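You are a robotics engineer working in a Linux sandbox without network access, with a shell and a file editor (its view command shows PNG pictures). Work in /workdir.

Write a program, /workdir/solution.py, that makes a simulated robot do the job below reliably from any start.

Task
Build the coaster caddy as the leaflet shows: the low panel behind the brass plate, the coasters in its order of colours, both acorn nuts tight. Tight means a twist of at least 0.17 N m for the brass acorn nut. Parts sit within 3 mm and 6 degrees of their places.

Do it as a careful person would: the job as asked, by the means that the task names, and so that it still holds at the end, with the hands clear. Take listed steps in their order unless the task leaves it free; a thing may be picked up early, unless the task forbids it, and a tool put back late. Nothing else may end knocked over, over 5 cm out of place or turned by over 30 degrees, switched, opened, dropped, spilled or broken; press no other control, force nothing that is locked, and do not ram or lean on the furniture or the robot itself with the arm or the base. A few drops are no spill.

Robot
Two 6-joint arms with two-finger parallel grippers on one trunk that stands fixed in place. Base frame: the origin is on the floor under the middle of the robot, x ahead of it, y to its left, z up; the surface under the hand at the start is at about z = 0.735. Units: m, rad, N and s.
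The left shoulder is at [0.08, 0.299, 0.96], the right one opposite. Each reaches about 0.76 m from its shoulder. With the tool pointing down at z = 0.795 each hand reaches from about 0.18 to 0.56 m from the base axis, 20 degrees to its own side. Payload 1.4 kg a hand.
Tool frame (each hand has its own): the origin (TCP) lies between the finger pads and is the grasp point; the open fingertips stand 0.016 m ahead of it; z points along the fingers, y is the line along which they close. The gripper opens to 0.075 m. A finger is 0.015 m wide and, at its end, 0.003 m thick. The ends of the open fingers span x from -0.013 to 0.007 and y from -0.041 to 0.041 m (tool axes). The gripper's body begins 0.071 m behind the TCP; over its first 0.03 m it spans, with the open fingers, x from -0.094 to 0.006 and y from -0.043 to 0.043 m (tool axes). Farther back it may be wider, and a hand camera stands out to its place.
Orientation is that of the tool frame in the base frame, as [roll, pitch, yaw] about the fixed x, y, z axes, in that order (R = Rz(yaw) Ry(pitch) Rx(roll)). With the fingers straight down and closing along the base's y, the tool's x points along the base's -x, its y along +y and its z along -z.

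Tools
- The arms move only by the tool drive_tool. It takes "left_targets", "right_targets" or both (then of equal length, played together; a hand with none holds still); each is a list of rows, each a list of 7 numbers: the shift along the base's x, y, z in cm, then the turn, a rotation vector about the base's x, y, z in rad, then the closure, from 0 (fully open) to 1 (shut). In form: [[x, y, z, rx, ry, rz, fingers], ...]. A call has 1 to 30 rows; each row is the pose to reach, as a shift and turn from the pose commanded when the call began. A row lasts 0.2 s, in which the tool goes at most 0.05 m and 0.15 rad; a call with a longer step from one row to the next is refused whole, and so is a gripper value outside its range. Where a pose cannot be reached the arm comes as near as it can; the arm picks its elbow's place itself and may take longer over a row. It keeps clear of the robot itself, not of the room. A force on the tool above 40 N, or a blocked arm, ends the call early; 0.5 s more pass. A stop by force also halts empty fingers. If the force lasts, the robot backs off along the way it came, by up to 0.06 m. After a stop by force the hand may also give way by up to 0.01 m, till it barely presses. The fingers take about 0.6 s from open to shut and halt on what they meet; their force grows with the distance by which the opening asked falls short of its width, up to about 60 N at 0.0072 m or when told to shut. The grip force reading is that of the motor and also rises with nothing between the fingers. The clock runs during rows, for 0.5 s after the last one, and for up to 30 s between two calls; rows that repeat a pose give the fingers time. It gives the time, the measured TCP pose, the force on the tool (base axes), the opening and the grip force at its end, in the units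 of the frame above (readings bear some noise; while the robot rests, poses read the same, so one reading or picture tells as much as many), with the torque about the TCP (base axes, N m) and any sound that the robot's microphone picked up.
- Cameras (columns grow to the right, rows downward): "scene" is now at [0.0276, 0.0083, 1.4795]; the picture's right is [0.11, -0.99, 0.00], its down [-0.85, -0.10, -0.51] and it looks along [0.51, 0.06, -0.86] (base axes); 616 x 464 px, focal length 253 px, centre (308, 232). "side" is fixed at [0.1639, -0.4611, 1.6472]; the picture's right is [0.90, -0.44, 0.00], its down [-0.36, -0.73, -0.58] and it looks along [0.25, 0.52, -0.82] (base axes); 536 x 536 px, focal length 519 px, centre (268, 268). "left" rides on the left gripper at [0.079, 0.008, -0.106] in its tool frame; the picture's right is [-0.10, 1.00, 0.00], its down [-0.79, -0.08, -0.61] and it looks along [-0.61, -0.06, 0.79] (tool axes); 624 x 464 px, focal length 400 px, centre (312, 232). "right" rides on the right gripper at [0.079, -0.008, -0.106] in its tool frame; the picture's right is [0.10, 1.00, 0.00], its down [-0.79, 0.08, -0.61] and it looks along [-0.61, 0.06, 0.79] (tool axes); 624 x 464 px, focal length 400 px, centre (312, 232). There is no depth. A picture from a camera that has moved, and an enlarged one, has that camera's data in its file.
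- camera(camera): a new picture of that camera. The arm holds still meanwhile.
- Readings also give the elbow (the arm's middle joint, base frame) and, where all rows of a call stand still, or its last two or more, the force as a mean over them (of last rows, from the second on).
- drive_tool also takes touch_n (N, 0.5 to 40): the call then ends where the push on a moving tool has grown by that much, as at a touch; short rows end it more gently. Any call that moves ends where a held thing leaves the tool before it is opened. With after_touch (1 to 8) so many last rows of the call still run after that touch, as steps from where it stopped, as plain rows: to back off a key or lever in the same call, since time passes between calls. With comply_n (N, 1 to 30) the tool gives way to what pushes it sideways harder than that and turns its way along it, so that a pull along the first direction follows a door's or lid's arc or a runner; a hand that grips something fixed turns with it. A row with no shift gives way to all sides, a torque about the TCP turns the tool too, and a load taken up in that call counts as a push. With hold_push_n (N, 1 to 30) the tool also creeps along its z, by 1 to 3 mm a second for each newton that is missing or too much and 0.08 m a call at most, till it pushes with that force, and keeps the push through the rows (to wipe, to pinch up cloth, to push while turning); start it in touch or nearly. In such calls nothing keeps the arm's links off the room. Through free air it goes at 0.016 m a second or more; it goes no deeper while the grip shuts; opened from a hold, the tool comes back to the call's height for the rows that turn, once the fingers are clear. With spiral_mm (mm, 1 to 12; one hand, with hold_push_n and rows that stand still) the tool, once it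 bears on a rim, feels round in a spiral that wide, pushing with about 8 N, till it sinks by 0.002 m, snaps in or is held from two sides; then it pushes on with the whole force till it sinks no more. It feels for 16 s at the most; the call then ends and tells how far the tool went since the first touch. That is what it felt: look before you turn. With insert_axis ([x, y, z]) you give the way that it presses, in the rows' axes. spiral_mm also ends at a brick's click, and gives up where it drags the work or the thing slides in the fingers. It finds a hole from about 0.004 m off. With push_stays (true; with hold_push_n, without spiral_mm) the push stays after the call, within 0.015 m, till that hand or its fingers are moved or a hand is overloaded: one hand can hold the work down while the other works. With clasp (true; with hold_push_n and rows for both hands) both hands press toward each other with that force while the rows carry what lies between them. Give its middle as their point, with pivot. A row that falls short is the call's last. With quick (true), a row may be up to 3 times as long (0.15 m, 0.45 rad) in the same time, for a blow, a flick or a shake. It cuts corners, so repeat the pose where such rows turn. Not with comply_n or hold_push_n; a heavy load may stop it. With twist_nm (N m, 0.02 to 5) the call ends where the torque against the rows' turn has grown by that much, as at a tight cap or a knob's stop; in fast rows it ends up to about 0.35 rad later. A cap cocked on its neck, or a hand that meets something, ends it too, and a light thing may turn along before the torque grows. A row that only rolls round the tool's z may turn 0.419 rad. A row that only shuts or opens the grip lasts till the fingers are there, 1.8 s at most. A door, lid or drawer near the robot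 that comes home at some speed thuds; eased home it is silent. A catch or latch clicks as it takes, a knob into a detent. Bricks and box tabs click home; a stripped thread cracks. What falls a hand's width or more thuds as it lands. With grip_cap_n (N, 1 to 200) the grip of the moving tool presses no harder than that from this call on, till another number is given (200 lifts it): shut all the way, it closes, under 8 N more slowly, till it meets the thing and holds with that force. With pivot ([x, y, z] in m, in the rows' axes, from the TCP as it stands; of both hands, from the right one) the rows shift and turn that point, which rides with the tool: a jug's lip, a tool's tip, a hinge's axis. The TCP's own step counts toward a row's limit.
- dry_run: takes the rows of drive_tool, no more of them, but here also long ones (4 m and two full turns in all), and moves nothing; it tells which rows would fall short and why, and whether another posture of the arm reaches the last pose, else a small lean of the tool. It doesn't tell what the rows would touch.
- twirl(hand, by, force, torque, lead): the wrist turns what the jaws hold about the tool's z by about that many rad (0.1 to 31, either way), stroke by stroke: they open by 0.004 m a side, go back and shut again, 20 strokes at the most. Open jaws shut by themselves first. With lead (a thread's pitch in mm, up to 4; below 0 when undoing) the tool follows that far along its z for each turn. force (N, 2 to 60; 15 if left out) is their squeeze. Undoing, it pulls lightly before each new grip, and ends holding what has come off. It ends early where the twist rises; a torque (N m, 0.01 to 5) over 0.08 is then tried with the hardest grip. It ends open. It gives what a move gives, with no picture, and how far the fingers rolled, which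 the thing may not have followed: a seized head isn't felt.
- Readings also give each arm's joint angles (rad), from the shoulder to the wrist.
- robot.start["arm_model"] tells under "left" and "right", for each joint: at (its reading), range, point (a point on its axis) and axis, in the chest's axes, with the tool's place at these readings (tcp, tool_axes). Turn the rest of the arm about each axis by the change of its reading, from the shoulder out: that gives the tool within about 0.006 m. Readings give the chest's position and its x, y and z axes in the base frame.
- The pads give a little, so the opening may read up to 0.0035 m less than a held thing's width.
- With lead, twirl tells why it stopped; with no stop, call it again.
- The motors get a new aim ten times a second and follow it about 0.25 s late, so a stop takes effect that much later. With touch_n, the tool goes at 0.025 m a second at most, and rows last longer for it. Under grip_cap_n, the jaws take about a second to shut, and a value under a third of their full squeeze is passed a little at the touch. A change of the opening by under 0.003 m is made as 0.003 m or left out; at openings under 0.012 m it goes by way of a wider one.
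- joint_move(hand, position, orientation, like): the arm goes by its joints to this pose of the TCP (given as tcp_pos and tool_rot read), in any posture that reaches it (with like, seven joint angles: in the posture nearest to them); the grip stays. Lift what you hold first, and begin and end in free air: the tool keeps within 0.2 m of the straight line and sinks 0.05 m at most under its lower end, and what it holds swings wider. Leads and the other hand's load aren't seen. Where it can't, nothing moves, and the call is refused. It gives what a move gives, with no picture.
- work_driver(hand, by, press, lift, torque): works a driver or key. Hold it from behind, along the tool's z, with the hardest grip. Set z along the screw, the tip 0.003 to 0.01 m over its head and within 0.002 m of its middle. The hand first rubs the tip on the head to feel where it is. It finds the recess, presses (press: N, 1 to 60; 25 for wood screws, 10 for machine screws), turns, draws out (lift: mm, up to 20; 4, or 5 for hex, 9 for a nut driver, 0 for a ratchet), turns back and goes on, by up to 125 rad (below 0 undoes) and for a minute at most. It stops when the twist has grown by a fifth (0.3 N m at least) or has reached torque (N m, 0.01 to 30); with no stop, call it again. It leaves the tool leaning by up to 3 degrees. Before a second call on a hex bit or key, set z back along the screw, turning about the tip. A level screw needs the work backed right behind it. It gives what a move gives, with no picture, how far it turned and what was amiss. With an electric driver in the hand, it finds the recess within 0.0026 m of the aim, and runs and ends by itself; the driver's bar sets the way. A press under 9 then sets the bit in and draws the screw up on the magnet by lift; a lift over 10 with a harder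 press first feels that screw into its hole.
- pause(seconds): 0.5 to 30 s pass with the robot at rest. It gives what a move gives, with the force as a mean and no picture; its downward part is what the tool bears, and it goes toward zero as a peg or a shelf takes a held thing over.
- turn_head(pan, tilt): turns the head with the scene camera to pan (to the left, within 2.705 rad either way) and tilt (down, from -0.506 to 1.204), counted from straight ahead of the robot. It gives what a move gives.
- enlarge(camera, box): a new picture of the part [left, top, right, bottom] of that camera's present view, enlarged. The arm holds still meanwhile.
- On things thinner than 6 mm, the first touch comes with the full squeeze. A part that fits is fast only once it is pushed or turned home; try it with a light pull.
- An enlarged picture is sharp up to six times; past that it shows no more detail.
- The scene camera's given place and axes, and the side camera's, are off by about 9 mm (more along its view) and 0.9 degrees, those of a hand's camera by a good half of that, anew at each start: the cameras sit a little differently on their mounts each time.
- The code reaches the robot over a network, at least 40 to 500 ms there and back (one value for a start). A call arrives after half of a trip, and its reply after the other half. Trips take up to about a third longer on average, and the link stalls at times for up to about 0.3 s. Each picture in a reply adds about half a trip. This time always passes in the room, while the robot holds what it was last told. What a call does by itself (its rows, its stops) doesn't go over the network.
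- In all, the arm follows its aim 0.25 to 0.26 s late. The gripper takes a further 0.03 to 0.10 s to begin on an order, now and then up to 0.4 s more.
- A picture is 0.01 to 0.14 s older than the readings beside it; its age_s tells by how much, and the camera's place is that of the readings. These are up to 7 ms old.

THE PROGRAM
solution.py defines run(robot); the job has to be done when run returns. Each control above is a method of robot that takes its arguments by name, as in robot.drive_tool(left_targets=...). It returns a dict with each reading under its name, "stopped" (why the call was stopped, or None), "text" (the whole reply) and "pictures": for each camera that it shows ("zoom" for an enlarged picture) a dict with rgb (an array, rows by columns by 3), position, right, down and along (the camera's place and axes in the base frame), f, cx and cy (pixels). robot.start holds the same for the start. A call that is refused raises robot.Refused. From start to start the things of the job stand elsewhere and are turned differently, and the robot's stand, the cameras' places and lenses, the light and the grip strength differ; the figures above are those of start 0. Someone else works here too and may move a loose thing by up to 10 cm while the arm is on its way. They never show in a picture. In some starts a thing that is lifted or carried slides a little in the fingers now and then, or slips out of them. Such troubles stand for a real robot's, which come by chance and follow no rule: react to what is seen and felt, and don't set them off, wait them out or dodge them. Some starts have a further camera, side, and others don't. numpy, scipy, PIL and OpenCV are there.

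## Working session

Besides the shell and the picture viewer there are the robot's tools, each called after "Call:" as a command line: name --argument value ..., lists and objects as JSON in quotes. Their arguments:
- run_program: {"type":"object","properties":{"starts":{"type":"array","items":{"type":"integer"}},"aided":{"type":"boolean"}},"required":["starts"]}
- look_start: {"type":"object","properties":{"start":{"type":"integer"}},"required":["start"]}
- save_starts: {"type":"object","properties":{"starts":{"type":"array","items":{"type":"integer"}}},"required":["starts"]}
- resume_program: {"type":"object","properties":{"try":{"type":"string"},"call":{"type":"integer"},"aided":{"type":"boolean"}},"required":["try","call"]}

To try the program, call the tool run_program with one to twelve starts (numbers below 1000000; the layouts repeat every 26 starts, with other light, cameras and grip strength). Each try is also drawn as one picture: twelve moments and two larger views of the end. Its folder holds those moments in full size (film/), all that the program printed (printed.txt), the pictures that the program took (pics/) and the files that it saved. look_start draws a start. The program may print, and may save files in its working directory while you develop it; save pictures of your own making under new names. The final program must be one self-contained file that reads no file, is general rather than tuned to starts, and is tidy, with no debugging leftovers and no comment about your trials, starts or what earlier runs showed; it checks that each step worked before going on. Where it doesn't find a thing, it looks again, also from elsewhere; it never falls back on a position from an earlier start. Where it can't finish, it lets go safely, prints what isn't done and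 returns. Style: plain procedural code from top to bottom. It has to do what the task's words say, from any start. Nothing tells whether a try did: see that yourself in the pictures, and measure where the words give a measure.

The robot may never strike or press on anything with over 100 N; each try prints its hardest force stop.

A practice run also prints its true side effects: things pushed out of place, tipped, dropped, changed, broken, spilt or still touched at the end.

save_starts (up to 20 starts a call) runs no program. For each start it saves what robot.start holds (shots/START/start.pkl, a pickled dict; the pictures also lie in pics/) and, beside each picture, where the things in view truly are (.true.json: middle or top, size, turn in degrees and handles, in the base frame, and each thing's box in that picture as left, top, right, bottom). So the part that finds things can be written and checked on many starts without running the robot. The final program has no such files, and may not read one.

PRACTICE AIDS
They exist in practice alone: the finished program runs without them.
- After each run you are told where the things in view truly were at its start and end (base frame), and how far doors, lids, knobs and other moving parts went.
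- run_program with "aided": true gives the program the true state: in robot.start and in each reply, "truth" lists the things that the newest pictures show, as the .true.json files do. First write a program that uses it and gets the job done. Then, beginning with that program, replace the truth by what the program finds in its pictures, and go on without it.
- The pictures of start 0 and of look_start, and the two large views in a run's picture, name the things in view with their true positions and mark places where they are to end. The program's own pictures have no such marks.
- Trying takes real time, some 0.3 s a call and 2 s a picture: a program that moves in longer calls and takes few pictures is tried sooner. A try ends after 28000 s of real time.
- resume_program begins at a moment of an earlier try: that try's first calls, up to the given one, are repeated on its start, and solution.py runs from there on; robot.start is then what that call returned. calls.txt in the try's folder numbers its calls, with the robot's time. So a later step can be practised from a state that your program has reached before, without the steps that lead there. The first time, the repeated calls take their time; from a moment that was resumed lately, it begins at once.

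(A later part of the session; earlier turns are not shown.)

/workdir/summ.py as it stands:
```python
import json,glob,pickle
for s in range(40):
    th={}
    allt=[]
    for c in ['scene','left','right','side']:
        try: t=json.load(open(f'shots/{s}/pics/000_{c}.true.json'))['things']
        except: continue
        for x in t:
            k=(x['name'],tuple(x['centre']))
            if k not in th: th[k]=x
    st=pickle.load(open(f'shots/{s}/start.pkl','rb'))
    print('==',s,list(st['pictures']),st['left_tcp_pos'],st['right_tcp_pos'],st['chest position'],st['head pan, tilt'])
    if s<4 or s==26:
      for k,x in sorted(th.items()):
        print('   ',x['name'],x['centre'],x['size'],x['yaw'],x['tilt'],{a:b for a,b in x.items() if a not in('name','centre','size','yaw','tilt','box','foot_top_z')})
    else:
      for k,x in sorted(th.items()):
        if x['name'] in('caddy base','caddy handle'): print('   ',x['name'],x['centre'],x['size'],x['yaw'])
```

```bash
cd /workdir; cat > summ2.py <<'E'
import json,glob,pickle,numpy as np
for s in range(40):
    th={}
    for c in ['scene','left','right','side']:
        try: t=json.load(open(f'shots/{s}/pics/000_{c}.true.json'))['things']
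        except: continue
        for x in t:
            k=(x['name'],tuple(x['centre']))
            if k not in th: th[k]=x
    h=[x for x in th.values() if x['name']=='caddy handle'][0]
    b=np.array(h['centre'])+[0.09,0.21,0]
    out=[]
    for k,x in sorted(th.items(),key=lambda kv:-kv[1]['centre'][1]):
        n=x['name']
        if 'type' in n or 'board' in n: continue
        out.append(f"{n.split()[-2][:3]}{n.split()[-1][:2]}({(x['centre'][0]-b[0])*1000:.0f},{(x['centre'][1]-b[1])*1000:.0f},{x['yaw']:.0f})")
    print(s,np.round(b[:2],3),' '.join(out))
E
python3 summ2.py; python3 -c "
from PIL import Image
ims=[Image.open(f'/workdir/shots/{s}/pics/000_scene.png') for s in (1,2,4,8,24,17)]
W=Image.new('RGB',(616*3,464*2))
for i,m in enumerate(ims): W.paste(m,(616*(i%3),464*(i//3)))
W.save('/tmp/m.png')
"
```

```text
0 [0.45  0.057] greco(40,335,-90) burco(40,298,-90) blaco(40,261,-90) leapa(-45,245,-90) leapa(-100,245,-90) burco(40,224,-90) greco(40,187,-90) blaco(40,150,-90) cadba(0,0,-90) caden(30,-170,90) cadha(-90,-210,-90) caden(30,-240,90) aconu(-15,-310,-90) aconu(50,-310,-90)
1 [0.45  0.057] greco(40,335,-90) burco(40,298,-90) blaco(40,261,-90) leapa(-45,245,-90) leapa(-100,245,-90) burco(40,224,-90) greco(40,187,-90) blaco(40,150,-90) caden(30,-170,90) cadha(-90,-210,-90) caden(30,-240,90) aconu(-11,-296,111) aconu(50,-310,-90)
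2 [ 0.5   -0.043] greco(40,335,-90) burco(40,298,-90) blaco(40,261,-90) leapa(-45,245,-90) leapa(-100,245,-90) burco(40,224,-90) greco(40,187,-90) blaco(40,150,-90) cadba(0,0,-90) caden(30,-170,90) cadha(-90,-210,-90) caden(30,-240,90) aconu(50,-310,-90) aconu(-27,-315,165)
3 [ 0.5   -0.043] greco(40,335,-90) burco(40,298,-90) blaco(40,261,-90) leapa(-45,245,-90) leapa(-100,245,-90) burco(40,224,-90) greco(40,187,-90) blaco(40,150,-90) cadba(0,0,-90) caden(30,-170,90) cadha(-90,-210,-90) caden(30,-240,90) aconu(-15,-310,-90) aconu(50,-310,-90)
4 [ 0.5   -0.093] greco(40,335,-90) burco(40,298,-90) blaco(40,261,-90) leapa(-45,245,-90) leapa(-100,245,-90) burco(40,224,-90) greco(40,187,-90) blaco(40,150,-90) cadba(0,0,-90) caden(30,-170,90) cadha(-90,-210,-90) caden(30,-240,90) aconu(-15,-310,-90) aconu(50,-310,-90)
5 [ 0.5   -0.043] greco(40,335,-90) burco(40,298,-90) blaco(40,261,-90) leapa(-45,245,-90) leapa(-100,245,-90) burco(40,224,-90) greco(40,187,-90) blaco(40,150,-90) cadba(0,0,-90) caden(30,-170,90) cadha(-90,-210,-90) caden(30,-240,90) aconu(-15,-310,-90) aconu(50,-310,-90)
6 [ 0.5   -0.043] greco(40,335,-90) burco(40,298,-90) blaco(40,261,-90) leapa(-45,245,-90) leapa(-100,245,-90) burco(40,224,-90) greco(40,187,-90) blaco(40,150,-90) cadba(0,0,-90) caden(30,-170,90) cadha(-90,-210,-90) caden(30,-240,90) aconu(32,-300,95) aconu(-15,-310,-90)
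7 [ 0.5   -0.043] greco(40,335,-90) burco(40,298,-90) blaco(40,261,-90) leapa(-45,245,-90) leapa(-100,245,-90) burco(40,224,-90) greco(40,187,-90) blaco(40,150,-90) cadba(0,0,-90) caden(30,-170,90) cadha(-90,-210,-90) caden(30,-240,90) aconu(50,-310,-90) aconu(-7,-323,74)
8 [ 0.5   -0.043] greco(40,335,-90) burco(40,298,-90) blaco(40,261,-90) leapa(-45,245,-90) leapa(-100,245,-90) burco(40,224,-90) greco(40,187,-90) blaco(40,150,-90) caden(30,-170,90) cadha(-90,-210,-90) caden(30,-240,90) aconu(-15,-310,-90) aconu(50,-310,-90)
9 [0.45  0.057] greco(40,335,-90) burco(40,298,-90) blaco(40,261,-90) leapa(-45,245,-90) leapa(-100,245,-90) burco(40,224,-90) greco(40,187,-90) blaco(40,150,-90) caden(30,-170,90) cadha(-90,-210,-90) caden(30,-240,90) aconu(-4,-304,-47) aconu(50,-310,-90)
10 [ 0.5   -0.043] greco(40,335,-90) burco(40,298,-90) blaco(40,261,-90) leapa(-45,245,-90) leapa(-100,245,-90) burco(40,224,-90) greco(40,187,-90) blaco(40,150,-90) cadba(0,0,-90) caden(30,-170,90) cadha(-90,-210,-90) caden(30,-240,90) aconu(-15,-310,-90) aconu(50,-310,-90)
11 [ 0.5   -0.043] greco(40,335,-90) burco(40,298,-90) blaco(40,261,-90) leapa(-45,245,-90) leapa(-100,245,-90) burco(40,224,-90) greco(40,187,-90) blaco(40,150,-90) caden(30,-170,90) cadha(-90,-210,-90) caden(30,-240,90) aconu(-15,-310,-90) aconu(60,-326,-70)
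12 [ 0.5   -0.093] greco(40,335,-90) burco(40,298,-90) blaco(40,261,-90) leapa(-45,245,-90) leapa(-100,245,-90) burco(40,224,-90) greco(40,187,-90) blaco(40,150,-90) cadba(0,0,-90) caden(30,-170,90) cadha(-90,-210,-90) caden(30,-240,90) aconu(5,-296,104) aconu(50,-310,-90)
13 [ 0.5   -0.043] greco(40,335,-90) burco(40,298,-90) blaco(40,261,-90) leapa(-45,245,-90) leapa(-100,245,-90) burco(40,224,-90) greco(40,187,-90) blaco(40,150,-90) cadba(0,0,-90) caden(30,-170,90) cadha(-90,-210,-90) caden(30,-240,90) aconu(50,-310,-90) aconu(0,-316,-75)
14 [ 0.5   -0.043] greco(40,335,-90) burco(40,298,-90) blaco(40,261,-90) leapa(-45,245,-90) leapa(-100,245,-90) burco(40,224,-90) greco(40,187,-90) blaco(40,150,-90) caden(30,-170,90) cadha(-90,-210,-90) caden(30,-240,90) aconu(50,-310,-90) aconu(-17,-327,-82)
15 [ 0.5   -0.093] greco(40,335,-90) burco(40,298,-90) blaco(40,261,-90) leapa(-45,245,-90) leapa(-100,245,-90) burco(40,224,-90) greco(40,187,-90) blaco(40,150,-90) cadba(0,0,-90) caden(30,-170,90) cadha(-90,-210,-90) caden(30,-240,90) aconu(50,-310,-90) aconu(-17,-325,44)
16 [ 0.5   -0.043] greco(40,335,-90) burco(40,298,-90) blaco(40,261,-90) leapa(-45,245,-90) leapa(-100,245,-90) burco(40,224,-90) greco(40,187,-90) blaco(40,150,-90) cadba(0,0,-90) caden(30,-170,90) cadha(-90,-210,-90) caden(30,-240,90) aconu(42,-302,-123) aconu(-30,-322,178)
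17 [0.5   0.007] greco(40,335,-90) burco(40,298,-90) blaco(40,261,-90) leapa(-45,245,-90) leapa(-100,245,-90) burco(40,224,-90) greco(40,187,-90) blaco(40,150,-90) caden(30,-170,90) cadha(-90,-210,-90) caden(30,-240,90) aconu(45,-327,-123) aconu(-30,-329,-148)
18 [ 0.5   -0.043] greco(40,335,-90) burco(40,298,-90) blaco(40,261,-90) leapa(-45,245,-90) leapa(-100,245,-90) burco(40,224,-90) greco(40,187,-90) blaco(40,150,-90) cadba(0,0,-90) caden(30,-170,90) cadha(-90,-210,-90) caden(30,-240,90) aconu(-15,-310,-90) aconu(37,-321,88)
19 [ 0.5   -0.043] greco(40,335,-90) burco(40,298,-90) blaco(40,261,-90) leapa(-45,245,-90) leapa(-100,245,-90) burco(40,224,-90) greco(40,187,-90) blaco(40,150,-90) cadba(0,0,-90) caden(30,-170,90) cadha(-90,-210,-90) caden(30,-240,90) aconu(-15,-310,-90) aconu(50,-310,-90)
20 [0.45  0.057] greco(40,335,-90) burco(40,298,-90) blaco(40,261,-90) leapa(-45,245,-90) leapa(-100,245,-90) burco(40,224,-90) greco(40,187,-90) blaco(40,150,-90) cadba(0,0,-90) caden(30,-170,90) cadha(-90,-210,-90) caden(30,-240,90) aconu(-15,-310,-90) aconu(50,-310,-90)
21 [ 0.5   -0.043] greco(40,335,-90) burco(40,298,-90) blaco(40,261,-90) leapa(-45,245,-90) leapa(-100,245,-90) burco(40,224,-90) greco(40,187,-90) blaco(40,150,-90) cadba(0,0,-90) caden(30,-170,90) cadha(-90,-210,-90) caden(30,-240,90) aconu(55,-280,110) aconu(-23,-290,17)
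22 [ 0.5   -0.043] greco(40,335,-90) burco(40,298,-90) blaco(40,261,-90) leapa(-45,245,-90) leapa(-100,245,-90) burco(40,224,-90) greco(40,187,-90) blaco(40,150,-90) cadba(0,0,-90) caden(30,-170,90) cadha(-90,-210,-90) caden(30,-240,90) aconu(50,-310,-90) aconu(-33,-323,-72)
23 [ 0.5   -0.043] greco(40,335,-90) burco(40,298,-90) blaco(40,261,-90) leapa(-45,245,-90) leapa(-100,245,-90) burco(40,224,-90) greco(40,187,-90) blaco(40,150,-90) cadba(0,0,-90) caden(30,-170,90) cadha(-90,-210,-90) caden(30,-240,90) aconu(42,-300,-127) aconu(-15,-310,-90)
24 [ 0.5   -0.143] greco(40,335,-90) burco(40,298,-90) blaco(40,261,-90) leapa(-45,245,-90) leapa(-100,245,-90) burco(40,224,-90) greco(40,187,-90) blaco(40,150,-90) cadba(0,0,-90) caden(30,-170,90) cadha(-90,-210,-90) caden(30,-240,90) aconu(0,-309,31) aconu(69,-319,54)
25 [ 0.5   -0.093] greco(40,335,-90) burco(40,298,-90) blaco(40,261,-90) leapa(-45,245,-90) leapa(-100,245,-90) burco(40,224,-90) greco(40,187,-90) blaco(40,150,-90) cadba(0,0,-90) caden(30,-170,90) cadha(-90,-210,-90) caden(30,-240,90) aconu(-5,-293,-67) aconu(50,-310,-90)
26 [0.45  0.057] greco(40,335,-90) burco(40,298,-90) blaco(40,261,-90) leapa(-45,245,-90) leapa(-100,245,-90) burco(40,224,-90) greco(40,187,-90) blaco(40,150,-90) cadba(0,0,-90) caden(30,-170,90) cadha(-90,-210,-90) caden(30,-240,90) aconu(-15,-310,-90) aconu(50,-310,-90)
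27 [0.45  0.057] greco(40,335,-90) burco(40,298,-90) blaco(40,261,-90) leapa(-45,245,-90) leapa(-100,245,-90) burco(40,224,-90) greco(40,187,-90) blaco(40,150,-90) cadba(0,0,-90) caden(30,-170,90) cadha(-90,-210,-90) caden(30,-240,90) aconu(-11,-296,111) aconu(50,-310,-90)
28 [ 0.5   -0.043] greco(40,335,-90) burco(40,298,-90) blaco(40,261,-90) leapa(-45,245,-90) leapa(-100,245,-90) burco(40,224,-90) greco(40,187,-90) blaco(40,150,-90) cadba(0,0,-90) caden(30,-170,90) cadha(-90,-210,-90) caden(30,-240,90) aconu(50,-310,-90) aconu(-27,-315,165)
29 [ 0.5   -0.043] greco(40,335,-90) burco(40,298,-90) blaco(40,261,-90) leapa(-45,245,-90) leapa(-100,245,-90) burco(40,224,-90) greco(40,187,-90) blaco(40,150,-90) cadba(0,0,-90) caden(30,-170,90) cadha(-90,-210,-90) caden(30,-240,90) aconu(-15,-310,-90) aconu(50,-310,-90)
30 [ 0.5   -0.093] greco(40,335,-90) burco(40,298,-90) blaco(40,261,-90) leapa(-45,245,-90) leapa(-100,245,-90) burco(40,224,-90) greco(40,187,-90) blaco(40,150,-90) cadba(0,0,-90) caden(30,-170,90) cadha(-90,-210,-90) caden(30,-240,90) aconu(-15,-310,-90) aconu(50,-310,-90)
31 [ 0.5   -0.043] greco(40,335,-90) burco(40,298,-90) blaco(40,261,-90) leapa(-45,245,-90) leapa(-100,245,-90) burco(40,224,-90) greco(40,187,-90) blaco(40,150,-90) cadba(0,0,-90) caden(30,-170,90) cadha(-90,-210,-90) caden(30,-240,90) aconu(-15,-310,-90) aconu(50,-310,-90)
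32 [ 0.5   -0.043] greco(40,335,-90) burco(40,298,-90) blaco(40,261,-90) leapa(-45,245,-90) leapa(-100,245,-90) burco(40,224,-90) greco(40,187,-90) blaco(40,150,-90) cadba(0,0,-90) caden(30,-170,90) cadha(-90,-210,-90) caden(30,-240,90) aconu(32,-300,95) aconu(-15,-310,-90)
33 [ 0.5   -0.043] greco(40,335,-90) burco(40,298,-90) blaco(40,261,-90) leapa(-45,245,-90) leapa(-100,245,-90) burco(40,224,-90) greco(40,187,-90) blaco(40,150,-90) cadba(0,0,-90) caden(30,-170,90) cadha(-90,-210,-90) caden(30,-240,90) aconu(50,-310,-90) aconu(-7,-323,74)
34 [ 0.5   -0.043] greco(40,335,-90) burco(40,298,-90) blaco(40,261,-90) leapa(-45,245,-90) leapa(-100,245,-90) burco(40,224,-90) greco(40,187,-90) blaco(40,150,-90) cadba(0,0,-90) caden(30,-170,90) cadha(-90,-210,-90) caden(30,-240,90) aconu(-15,-310,-90) aconu(50,-310,-90)
35 [0.45  0.057] greco(40,335,-90) burco(40,298,-90) blaco(40,261,-90) leapa(-45,245,-90) leapa(-100,245,-90) burco(40,224,-90) greco(40,187,-90) blaco(40,150,-90) cadba(0,0,-90) caden(30,-170,90) cadha(-90,-210,-90) caden(30,-240,90) aconu(-4,-304,-47) aconu(50,-310,-90)
36 [ 0.5   -0.043] greco(40,335,-90) burco(40,298,-90) blaco(40,261,-90) leapa(-45,245,-90) leapa(-100,245,-90) burco(40,224,-90) greco(40,187,-90) blaco(40,150,-90) caden(30,-170,90) cadha(-90,-210,-90) caden(30,-240,90) aconu(-15,-310,-90) aconu(50,-310,-90)
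37 [ 0.5   -0.043] greco(40,335,-90) burco(40,298,-90) blaco(40,261,-90) leapa(-45,245,-90) leapa(-100,245,-90) burco(40,224,-90) greco(40,187,-90) blaco(40,150,-90) caden(30,-170,90) cadha(-90,-210,-90) caden(30,-240,90) aconu(-15,-310,-90) aconu(60,-326,-70)
38 [ 0.5   -0.093] greco(40,335,-90) burco(40,298,-90) blaco(40,261,-90) leapa(-45,245,-90) leapa(-100,245,-90) burco(40,224,-90) greco(40,187,-90) blaco(40,150,-90) cadba(0,0,-90) caden(30,-170,90) cadha(-90,-210,-90) caden(30,-240,90) aconu(5,-296,104) aconu(50,-310,-90)
39 [ 0.5   -0.043] greco(40,335,-90) burco(40,298,-90) blaco(40,261,-90) leapa(-45,245,-90) leapa(-100,245,-90) burco(40,224,-90) greco(40,187,-90) blaco(40,150,-90) cadba(0,0,-90) caden(30,-170,90) cadha(-90,-210,-90) caden(30,-240,90) aconu(50,-310,-90) aconu(0,-316,-75)
```

View /tmp/m.png

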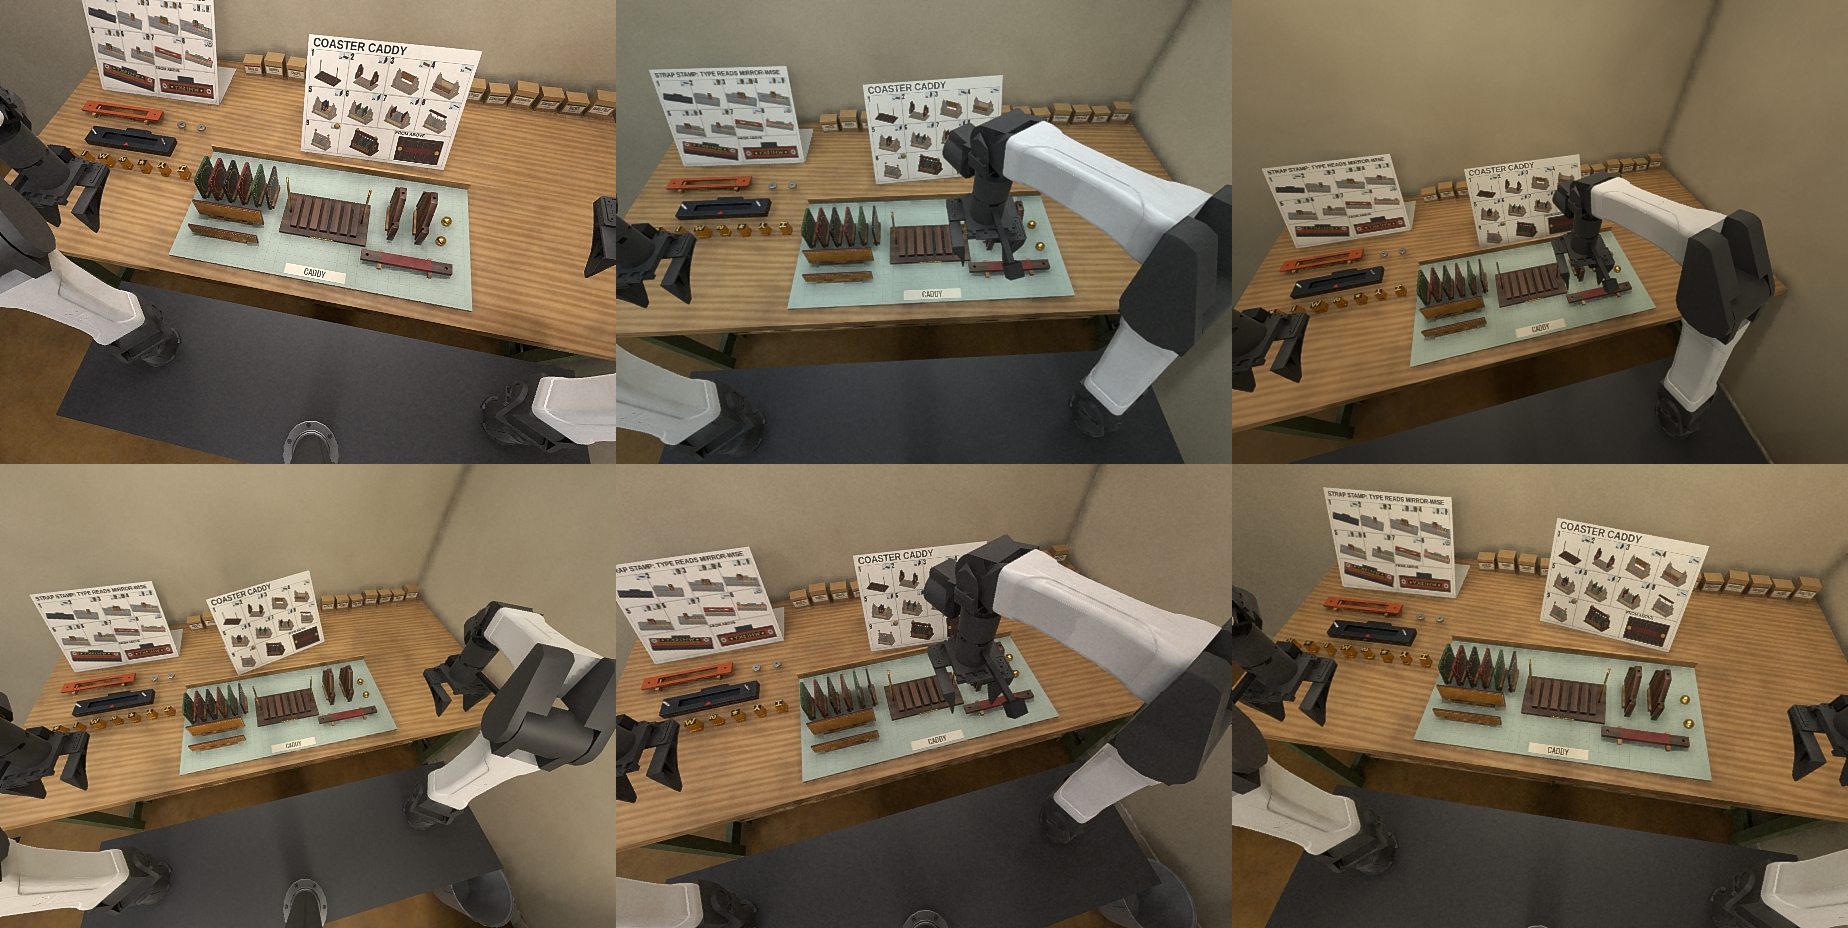

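```bash
cd /workdir; cat > solution.py <<'E'
import numpy as np
def run(robot):
    r=robot.enlarge(camera='scene',box=[295,25,495,175])
    print(r['text']); print({k:(v if k!='rgb' else v.shape) for k,v in r['pictures']['zoom'].items()})
    robot.enlarge(camera='scene',box=[305,45,395,112])
    robot.enlarge(camera='scene',box=[390,50,480,118])
    robot.enlarge(camera='scene',box=[298,95,388,163])
    robot.enlarge(camera='scene',box=[380,100,470,170])
    robot.enlarge(camera='scene',box=[270,165,380,250])
    robot.enlarge(camera='scene',box=[355,175,465,285])
    robot.enlarge(camera='scene',box=[185,150,290,250])
    r=robot.camera(camera='side')
    print(r['text'])
E
```

```text
(no output)
```

Call:
run_program --starts '[1]'

```text
start 1: the program ran to its end; ended at 2 s after 9 calls; force stops 0; side effects: none; picture: runs/003_start1/film.png
truly, at the start (base frame, m): walnut caddy end middle [0.48, -0.113, 0.806], turned 90.0 degrees; walnut caddy end middle [0.48, -0.183, 0.806], turned 90.0 degrees; tall leather panel middle [0.405, 0.302, 0.776], turned -90.0 degrees; low leather panel middle [0.35, 0.302, 0.762], turned -90.0 degrees; small burgundy coaster middle [0.49, 0.281, 0.789], turned -90.0 degrees; small green coaster middle [0.49, 0.392, 0.789], turned -90.0 degrees; small black coaster middle [0.49, 0.207, 0.789], turned -90.0 degrees; small black coaster middle [0.49, 0.318, 0.789], turned -90.0 degrees; small green coaster middle [0.49, 0.244, 0.789], turned -90.0 degrees; small burgundy coaster middle [0.49, 0.355, 0.789], turned -90.0 degrees; caddy handle middle [0.36, -0.153, 0.76], turned -90.0 degrees; brass acorn nut middle [0.439, -0.239, 0.754], turned 111.0 degrees; brass acorn nut middle [0.5, -0.253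, 0.754], turned -90.0 degrees; brass letter h type middle [0.52, 0.478, 0.754], turned 0.0 degrees; brass letter y type middle [0.52, 0.538, 0.754], turned 87.0 degrees; brass star type middle [0.52, 0.597, 0.754], turned -86.0 degrees
truly, at the end (base frame, m): walnut caddy end middle [0.48, -0.113, 0.806], turned 90.0 degrees; walnut caddy end middle [0.48, -0.183, 0.806], turned 90.0 degrees; tall leather panel middle [0.405, 0.302, 0.776], turned -90.0 degrees; low leather panel middle [0.35, 0.302, 0.762], turned -90.0 degrees; small burgundy coaster middle [0.49, 0.281, 0.789], turned -90.0 degrees; small green coaster middle [0.49, 0.392, 0.789], turned -90.0 degrees; small black coaster middle [0.49, 0.207, 0.789], turned -90.0 degrees; small black coaster middle [0.49, 0.318, 0.789], turned -90.0 degrees; small green coaster middle [0.49, 0.244, 0.789], turned -90.0 degrees; small burgundy coaster middle [0.49, 0.355, 0.789], turned -90.0 degrees; caddy handle middle [0.36, -0.153, 0.76], turned -90.0 degrees; brass acorn nut middle [0.439, -0.239, 0.754], turned 111.0 degrees; brass acorn nut middle [0.5, -0.253, 0.754], turned -90.0 degrees; brass letter h type middle [0.52, 0.478, 0.754], turned 0.0 degrees; brass letter y type middle [0.52, 0.538, 0.754], turned 87.0 degrees; brass star type middle [0.52, 0.597, 0.754], turned -86.0 degrees
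3.08 times; it has an f, cx and cy of its own
{'position': array([0.0231, 0.0145, 1.4762]), 'right': array([ 0.2044, -0.9789,  0.    ]), 'down': array([-0.8627, -0.1802, -0.4725]), 'along': array([ 0.4625,  0.0966, -0.8813]), 'f': 985.9, 'cx': 40.0, 'cy': 638.6, 'age_s': 0.112, 'rgb': (464, 616, 3)}
taken
```

```bash
cd /workdir; ls -R runs/003_start1 | head -50; cat runs/003_start1/calls.txt; python3 -c "
from PIL import Image
import glob
fs=sorted(glob.glob('runs/003_start1/pics/*zoom*.png'))
print(fs)
ims=[Image.open(f) for f in fs]
W=Image.new('RGB',(616*2,464*2))
for i,m in enumerate(ims[1:5]): W.paste(m,(616*(i%2),464*(i//2)))
W.save('/tmp/m.png')
W=Image.new('RGB',(616*2,464*2))
for i,m in enumerate(ims[5:]+ims[:1]): W.paste(m,(616*(i%2),464*(i//2)))
W.save('/tmp/m2.png')
"
```

```text
runs/003_start1:
calls.txt
film
film.png
pics
printed.txt
solution.py

runs/003_start1/film:
00_0s.png
01_0s.png
02_0s.png
03_0s.png
04_0s.png
05_0s.png
06_2s.png
07_2s.png
08_2s.png
09_2s.png
10_2s.png
11_2s.png

runs/003_start1/pics:
000_left.json
000_left.png
000_right.json
000_right.png
000_scene.json
000_scene.png
000_side.json
000_side.png
001_zoom.json
001_zoom.png
002_zoom.json
002_zoom.png
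003_zoom.json
003_zoom.png
004_zoom.json
004_zoom.png
005_zoom.json
005_zoom.png
006_zoom.json
006_zoom.png
007_zoom.json
007_zoom.png
008_zoom.json
008_zoom.png
009_side.json
009_side.png
1 0.1 s enlarge
2 0.4 s enlarge
3 0.7 s enlarge
4 0.9 s enlarge
5 1.2 s enlarge
6 1.4 s enlarge
7 1.7 s enlarge
8 1.9 s enlarge
9 2.1 s camera
['runs/003_start1/pics/001_zoom.png', 'runs/003_start1/pics/002_zoom.png', 'runs/003_start1/pics/003_zoom.png', 'runs/003_start1/pics/004_zoom.png', 'runs/003_start1/pics/005_zoom.png', 'runs/003_start1/pics/006_zoom.png', 'runs/003_start1/pics/007_zoom.png', 'runs/003_start1/pics/008_zoom.png']
```

View /tmp/m.png

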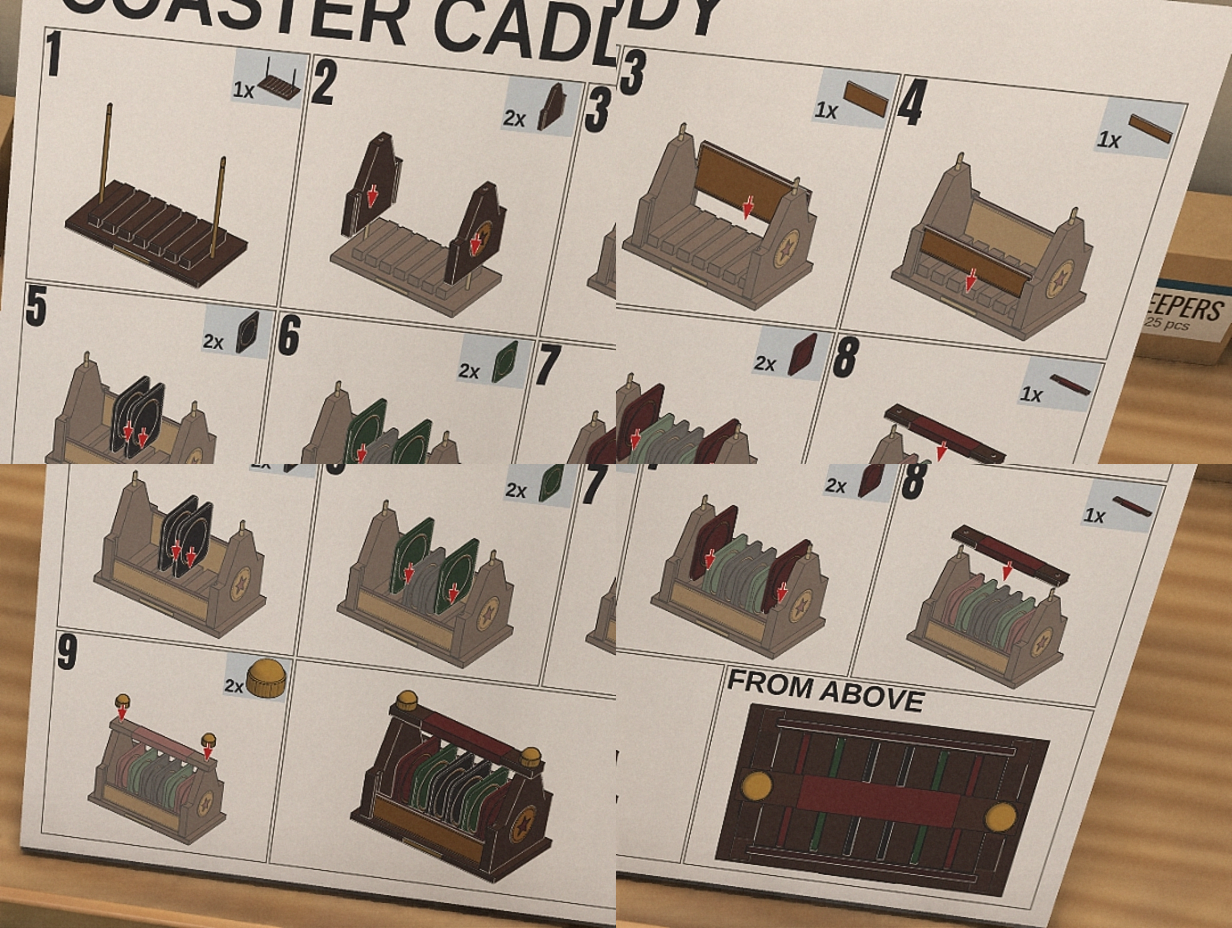

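View /tmp/m2.png

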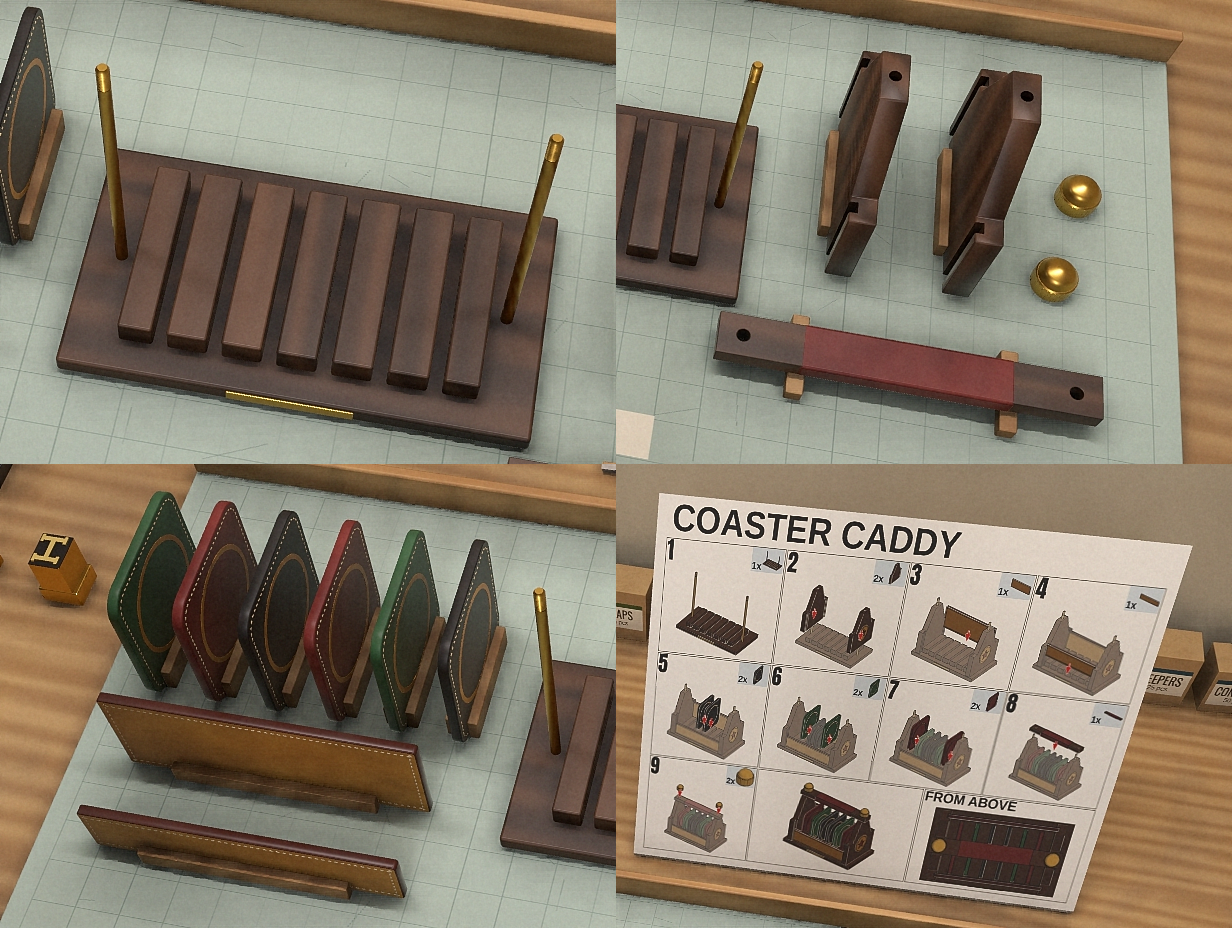

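```bash
cd /workdir; cat > solution.py <<'E'
import numpy as np, pickle, os, sys
from scipy.spatial.transform import Rotation as Rot
def run(robot):
    print(os.getcwd(), os.path.exists('/workdir/summ.py'), [m for m in dir(robot) if not m.startswith('_')])
    log=[]
    st=robot.start
    cmd={h:[np.array(st[h+'_tcp_pos']),Rot.from_euler('xyz',st[h+'_tool_rot'])] for h in('left','right')}
    def down(yaw=0,pitch=0,roll=0):
        return Rot.from_euler('z',yaw,degrees=True)*Rot.from_euler('y',pitch,degrees=True)*Rot.from_euler('x',roll,degrees=True)*Rot.from_euler('xyz',[np.pi,0,np.pi])
    def go(h,p,R,g=0,show=False,**kw):
        d=np.array(p)-cmd[h][0]; w=(R*cmd[h][1].inv()).as_rotvec()
        n=int(max(2,np.linalg.norm(d)/0.03+1,np.linalg.norm(w)/0.12+1))
        rows=[list(d*100*k/n)+list(w*k/n)+[g] for k in range(1,n+1)]
        rows+= [rows[-1]]*2
        r=robot.drive_tool(**{h+'_targets':rows},**kw)
        cmd[h]=[np.array(p),R]
        e=np.array(r[h+'_tcp_pos'])-p; er=(Rot.from_euler('xyz',r[h+'_tool_rot'])*R.inv()).as_rotvec(degrees=True)
        print(h,np.round(p,4),'err mm',np.round(e*1000,1),'deg',np.round(er,2),'F',r[h+'_wrist_force'],r['stopped'],list(r['pictures']))
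        if show: print(r['text'])
        log.append(('go',h,np.array(p),R.as_matrix(),{k:v for k,v in r.items() if k!='pictures'}))
        return r
    def pic(c):
        r=robot.camera(camera=c)
        log.append(('pic',c,r))
        return r
    go('right',[0.45,-0.15,0.98],down(),show=True)
    r=pic('right'); print(r['text'],r.keys())
    for k in range(6):
        go('right',[0.45+0.001*(k+1),-0.15,0.98],down())
    for k in range(6):
        go('right',[0.456,-0.15+0.001*(k+1),0.98],down())
    for k in range(6):
        go('right',[0.456,-0.144,0.98+0.002*(k+1)],down())
    for k in range(6):
        go('right',[0.456,-0.144,0.992-0.002*(k+1)],down())
    for p,R in [([0.48,-0.113,0.93],down()),([0.45,0.057,0.95],down()),([0.45,0.057,0.96],down(60)),([0.46,-0.2,0.96],down(90)),([0.46,-0.15,0.96],down(-70)),([0.38,-0.15,0.90],down(0)),([0.40,-0.15,0.88],down(0,-30))]:
        go('right',p,R); pic('right')
    go('right',[0.33,-0.35,0.98],down())
    for p,R in [([0.45,0.3,0.96],down()),([0.45,0.057,0.96],down()),([0.45,0.1,0.96],down(-90)),([0.44,0.3,0.93],down(-90)),([0.44,0.3,0.93],down(80)),([0.38,0.057,0.90],down(0,-30))]:
        go('left',p,R); pic('left')
    pickle.dump(log,open('log.pkl','wb'))
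E
```

```text
(no output)
```

Call:
run_program --starts '[1]'

```text
start 1: the program ran to its end; ended at 82 s after 53 calls; force stops 0; side effects: none; picture: runs/004_start1/film.png
truly, at the start (base frame, m): walnut caddy end middle [0.48, -0.113, 0.806], turned 90.0 degrees; walnut caddy end middle [0.48, -0.183, 0.806], turned 90.0 degrees; tall leather panel middle [0.405, 0.302, 0.776], turned -90.0 degrees; low leather panel middle [0.35, 0.302, 0.762], turned -90.0 degrees; small burgundy coaster middle [0.49, 0.281, 0.789], turned -90.0 degrees; small green coaster middle [0.49, 0.392, 0.789], turned -90.0 degrees; small black coaster middle [0.49, 0.207, 0.789], turned -90.0 degrees; small black coaster middle [0.49, 0.318, 0.789], turned -90.0 degrees; small green coaster middle [0.49, 0.244, 0.789], turned -90.0 degrees; small burgundy coaster middle [0.49, 0.355, 0.789], turned -90.0 degrees; caddy handle middle [0.36, -0.153, 0.76], turned -90.0 degrees; brass acorn nut middle [0.439, -0.239, 0.754], turned 111.0 degrees; brass acorn nut middle [0.5, -0.253, 0.754], turned -90.0 degrees; brass letter h type middle [0.52, 0.478, 0.754], turned 0.0 degrees; brass letter y type middle [0.52, 0.538, 0.754], turned 87.0 degrees; brass star type middle [0.52, 0.597, 0.754], turned -86.0 degrees
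truly, at the end (base frame, m): walnut caddy end middle [0.48, -0.113, 0.806], turned 90.0 degrees; walnut caddy end middle [0.48, -0.183, 0.806], turned 90.0 degrees; tall leather panel middle [0.405, 0.302, 0.776], turned -90.0 degrees; low leather panel middle [0.35, 0.302, 0.762], turned -90.0 degrees; small burgundy coaster middle [0.49, 0.281, 0.789], turned -90.0 degrees; small green coaster middle [0.49, 0.392, 0.789], turned -90.0 degrees; small black coaster middle [0.49, 0.207, 0.789], turned -90.0 degrees; small black coaster middle [0.49, 0.318, 0.789], turned -90.0 degrees; small green coaster middle [0.49, 0.244, 0.789], turned -90.0 degrees; small burgundy coaster middle [0.49, 0.355, 0.789], turned -90.0 degrees; caddy handle middle [0.36, -0.153, 0.76], turned -90.0 degrees; brass acorn nut middle [0.439, -0.239, 0.754], turned 111.0 degrees; brass acorn nut middle [0.5, -0.253, 0.754], turned -90.0 degrees; caddy base middle [0.45, 0.057, 0.822], turned -90.0 degrees; caddy project board middle [0.45, 0.057, 0.752], turned -90.0 degrees; brass letter h type middle [0.52, 0.478, 0.754], turned 0.0 degrees
-6.2] deg [ 0.21 -0.92  0.21] F [0.6, -0.2, 0.7] None []
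right [ 0.456 -0.144  0.988] err mm [-23.5 -34.1  -6.1] deg [ 0.21 -1.09  0.21] F [1.8, 0.4, -0.4] None []
right [ 0.456 -0.144  0.99 ] err mm [-23.5 -34.1  -8.1] deg [ 0.21 -1.09  0.21] F [0.9, 0.7, -0.3] None []
right [ 0.456 -0.144  0.992] err mm [-24.9 -34.6  -8.6] deg [ 0.32 -1.43  0.21] F [2.3, -0.1, 1.3] None []
right [ 0.456 -0.144  0.99 ] err mm [-24.  -34.8  -7.1] deg [ 0.32 -1.43  0.1 ] F [-0.9, 0.3, -0.6] None []
right [ 0.456 -0.144  0.988] err mm [-24.4 -34.3  -6.9] deg [ 0.32 -1.32  0.21] F [1.1, 0.3, 0.7] None []
right [ 0.456 -0.144  0.986] err mm [-24.4 -34.8  -7.7] deg [ 0.32 -1.2   0.09] F [2.2, -0.3, 0.3] None []
right [ 0.456 -0.144  0.984] err mm [-24.  -35.1  -7.4] deg [ 0.32 -1.2   0.09] F [-1.5, -0.1, -0.5] None []
right [ 0.456 -0.144  0.982] err mm [-24.6 -35.3  -7.4] deg [ 0.32 -1.09  0.09] F [1.1, 0.3, 0.1] None []
right [ 0.456 -0.144  0.98 ] err mm [-24.1 -34.5  -6. ] deg [ 0.32 -1.2   0.09] F [-0.3, 0.0, 0.2] None []
right [ 0.48  -0.113  0.93 ] err mm [-25.  -34.9  -6.6] deg [ 0.32 -1.09  0.21] F [-1.0, -1.0, -0.3] None []
right [0.45  0.057 0.95 ] err mm [ -11.5 -119.7  -18.6] deg [ 0.66 -1.32 -0.08] F [4.2, 1.9, 0.9] None []
right [0.45  0.057 0.96 ] err mm [ -12.2 -121.2  -28.1] deg [  1.45  -1.2  -47.01] F [5.1, 3.4, 0.7] None []
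right [ 0.46 -0.2   0.96] err mm [ -12.1 -121.8  -28. ] deg [  1.87  -0.13 -47.1 ] F [1.7, -0.6, 0.0] None []
right [ 0.46 -0.15  0.96] err mm [ -12.7 -121.1  -28.9] deg [ -1.96  -0.28 -46.62] F [1.2, -0.2, 0.6] None []
right [ 0.38 -0.15  0.9 ] err mm [ -12.5 -121.3  -28.3] deg [ -0.36  -2.09 -46.89] F [-0.5, 0.7, -0.2] None []
right [ 0.4  -0.15  0.88] err mm [ -12.4 -120.7  -27.3] deg [ 23.06  -1.76 -40.72] F [1.3, -0.5, 0.7] None []
right [ 0.33 -0.35  0.98] err mm [ -11.9 -120.9  -28.2] deg [-4.000e-02 -2.230e+00 -4.717e+01] F [-0.1, 0.6, -0.9] None []
left [0.45 0.3  0.96] err mm [ 0.8 -0.8 -0.2] deg [-0.21 -0.29 -0.21] F [-2.7, 0.4, -0.8] None []
left [0.45  0.057 0.96 ] err mm [-2.  99.4 -2.7] deg [-0.44 -0.4  -0.32] F [-2.9, 0.5, -1.7] None []
left [0.45 0.1  0.96] err mm [-1.9 99.1 -2.3] deg [-0.52  0.49  0.18] F [2.6, -0.7, 0.6] None []
left [0.44 0.3  0.93] err mm [ -2.5 100.4  -1.4] deg [-0.35  0.38  0.41] F [0.7, 0.0, 0.2] None []
left [0.44 0.3  0.93] err mm [-1.4 98.5 -2.6] deg [-0.01 -0.03 -0.21] F [1.2, 0.7, 0.6] None []
left [0.38  0.057 0.9  ] err mm [-1.9 98.1 -2.6] deg [-0.23 -0.14  0.19] F [0.0, 0.5, -0.5] None []
```

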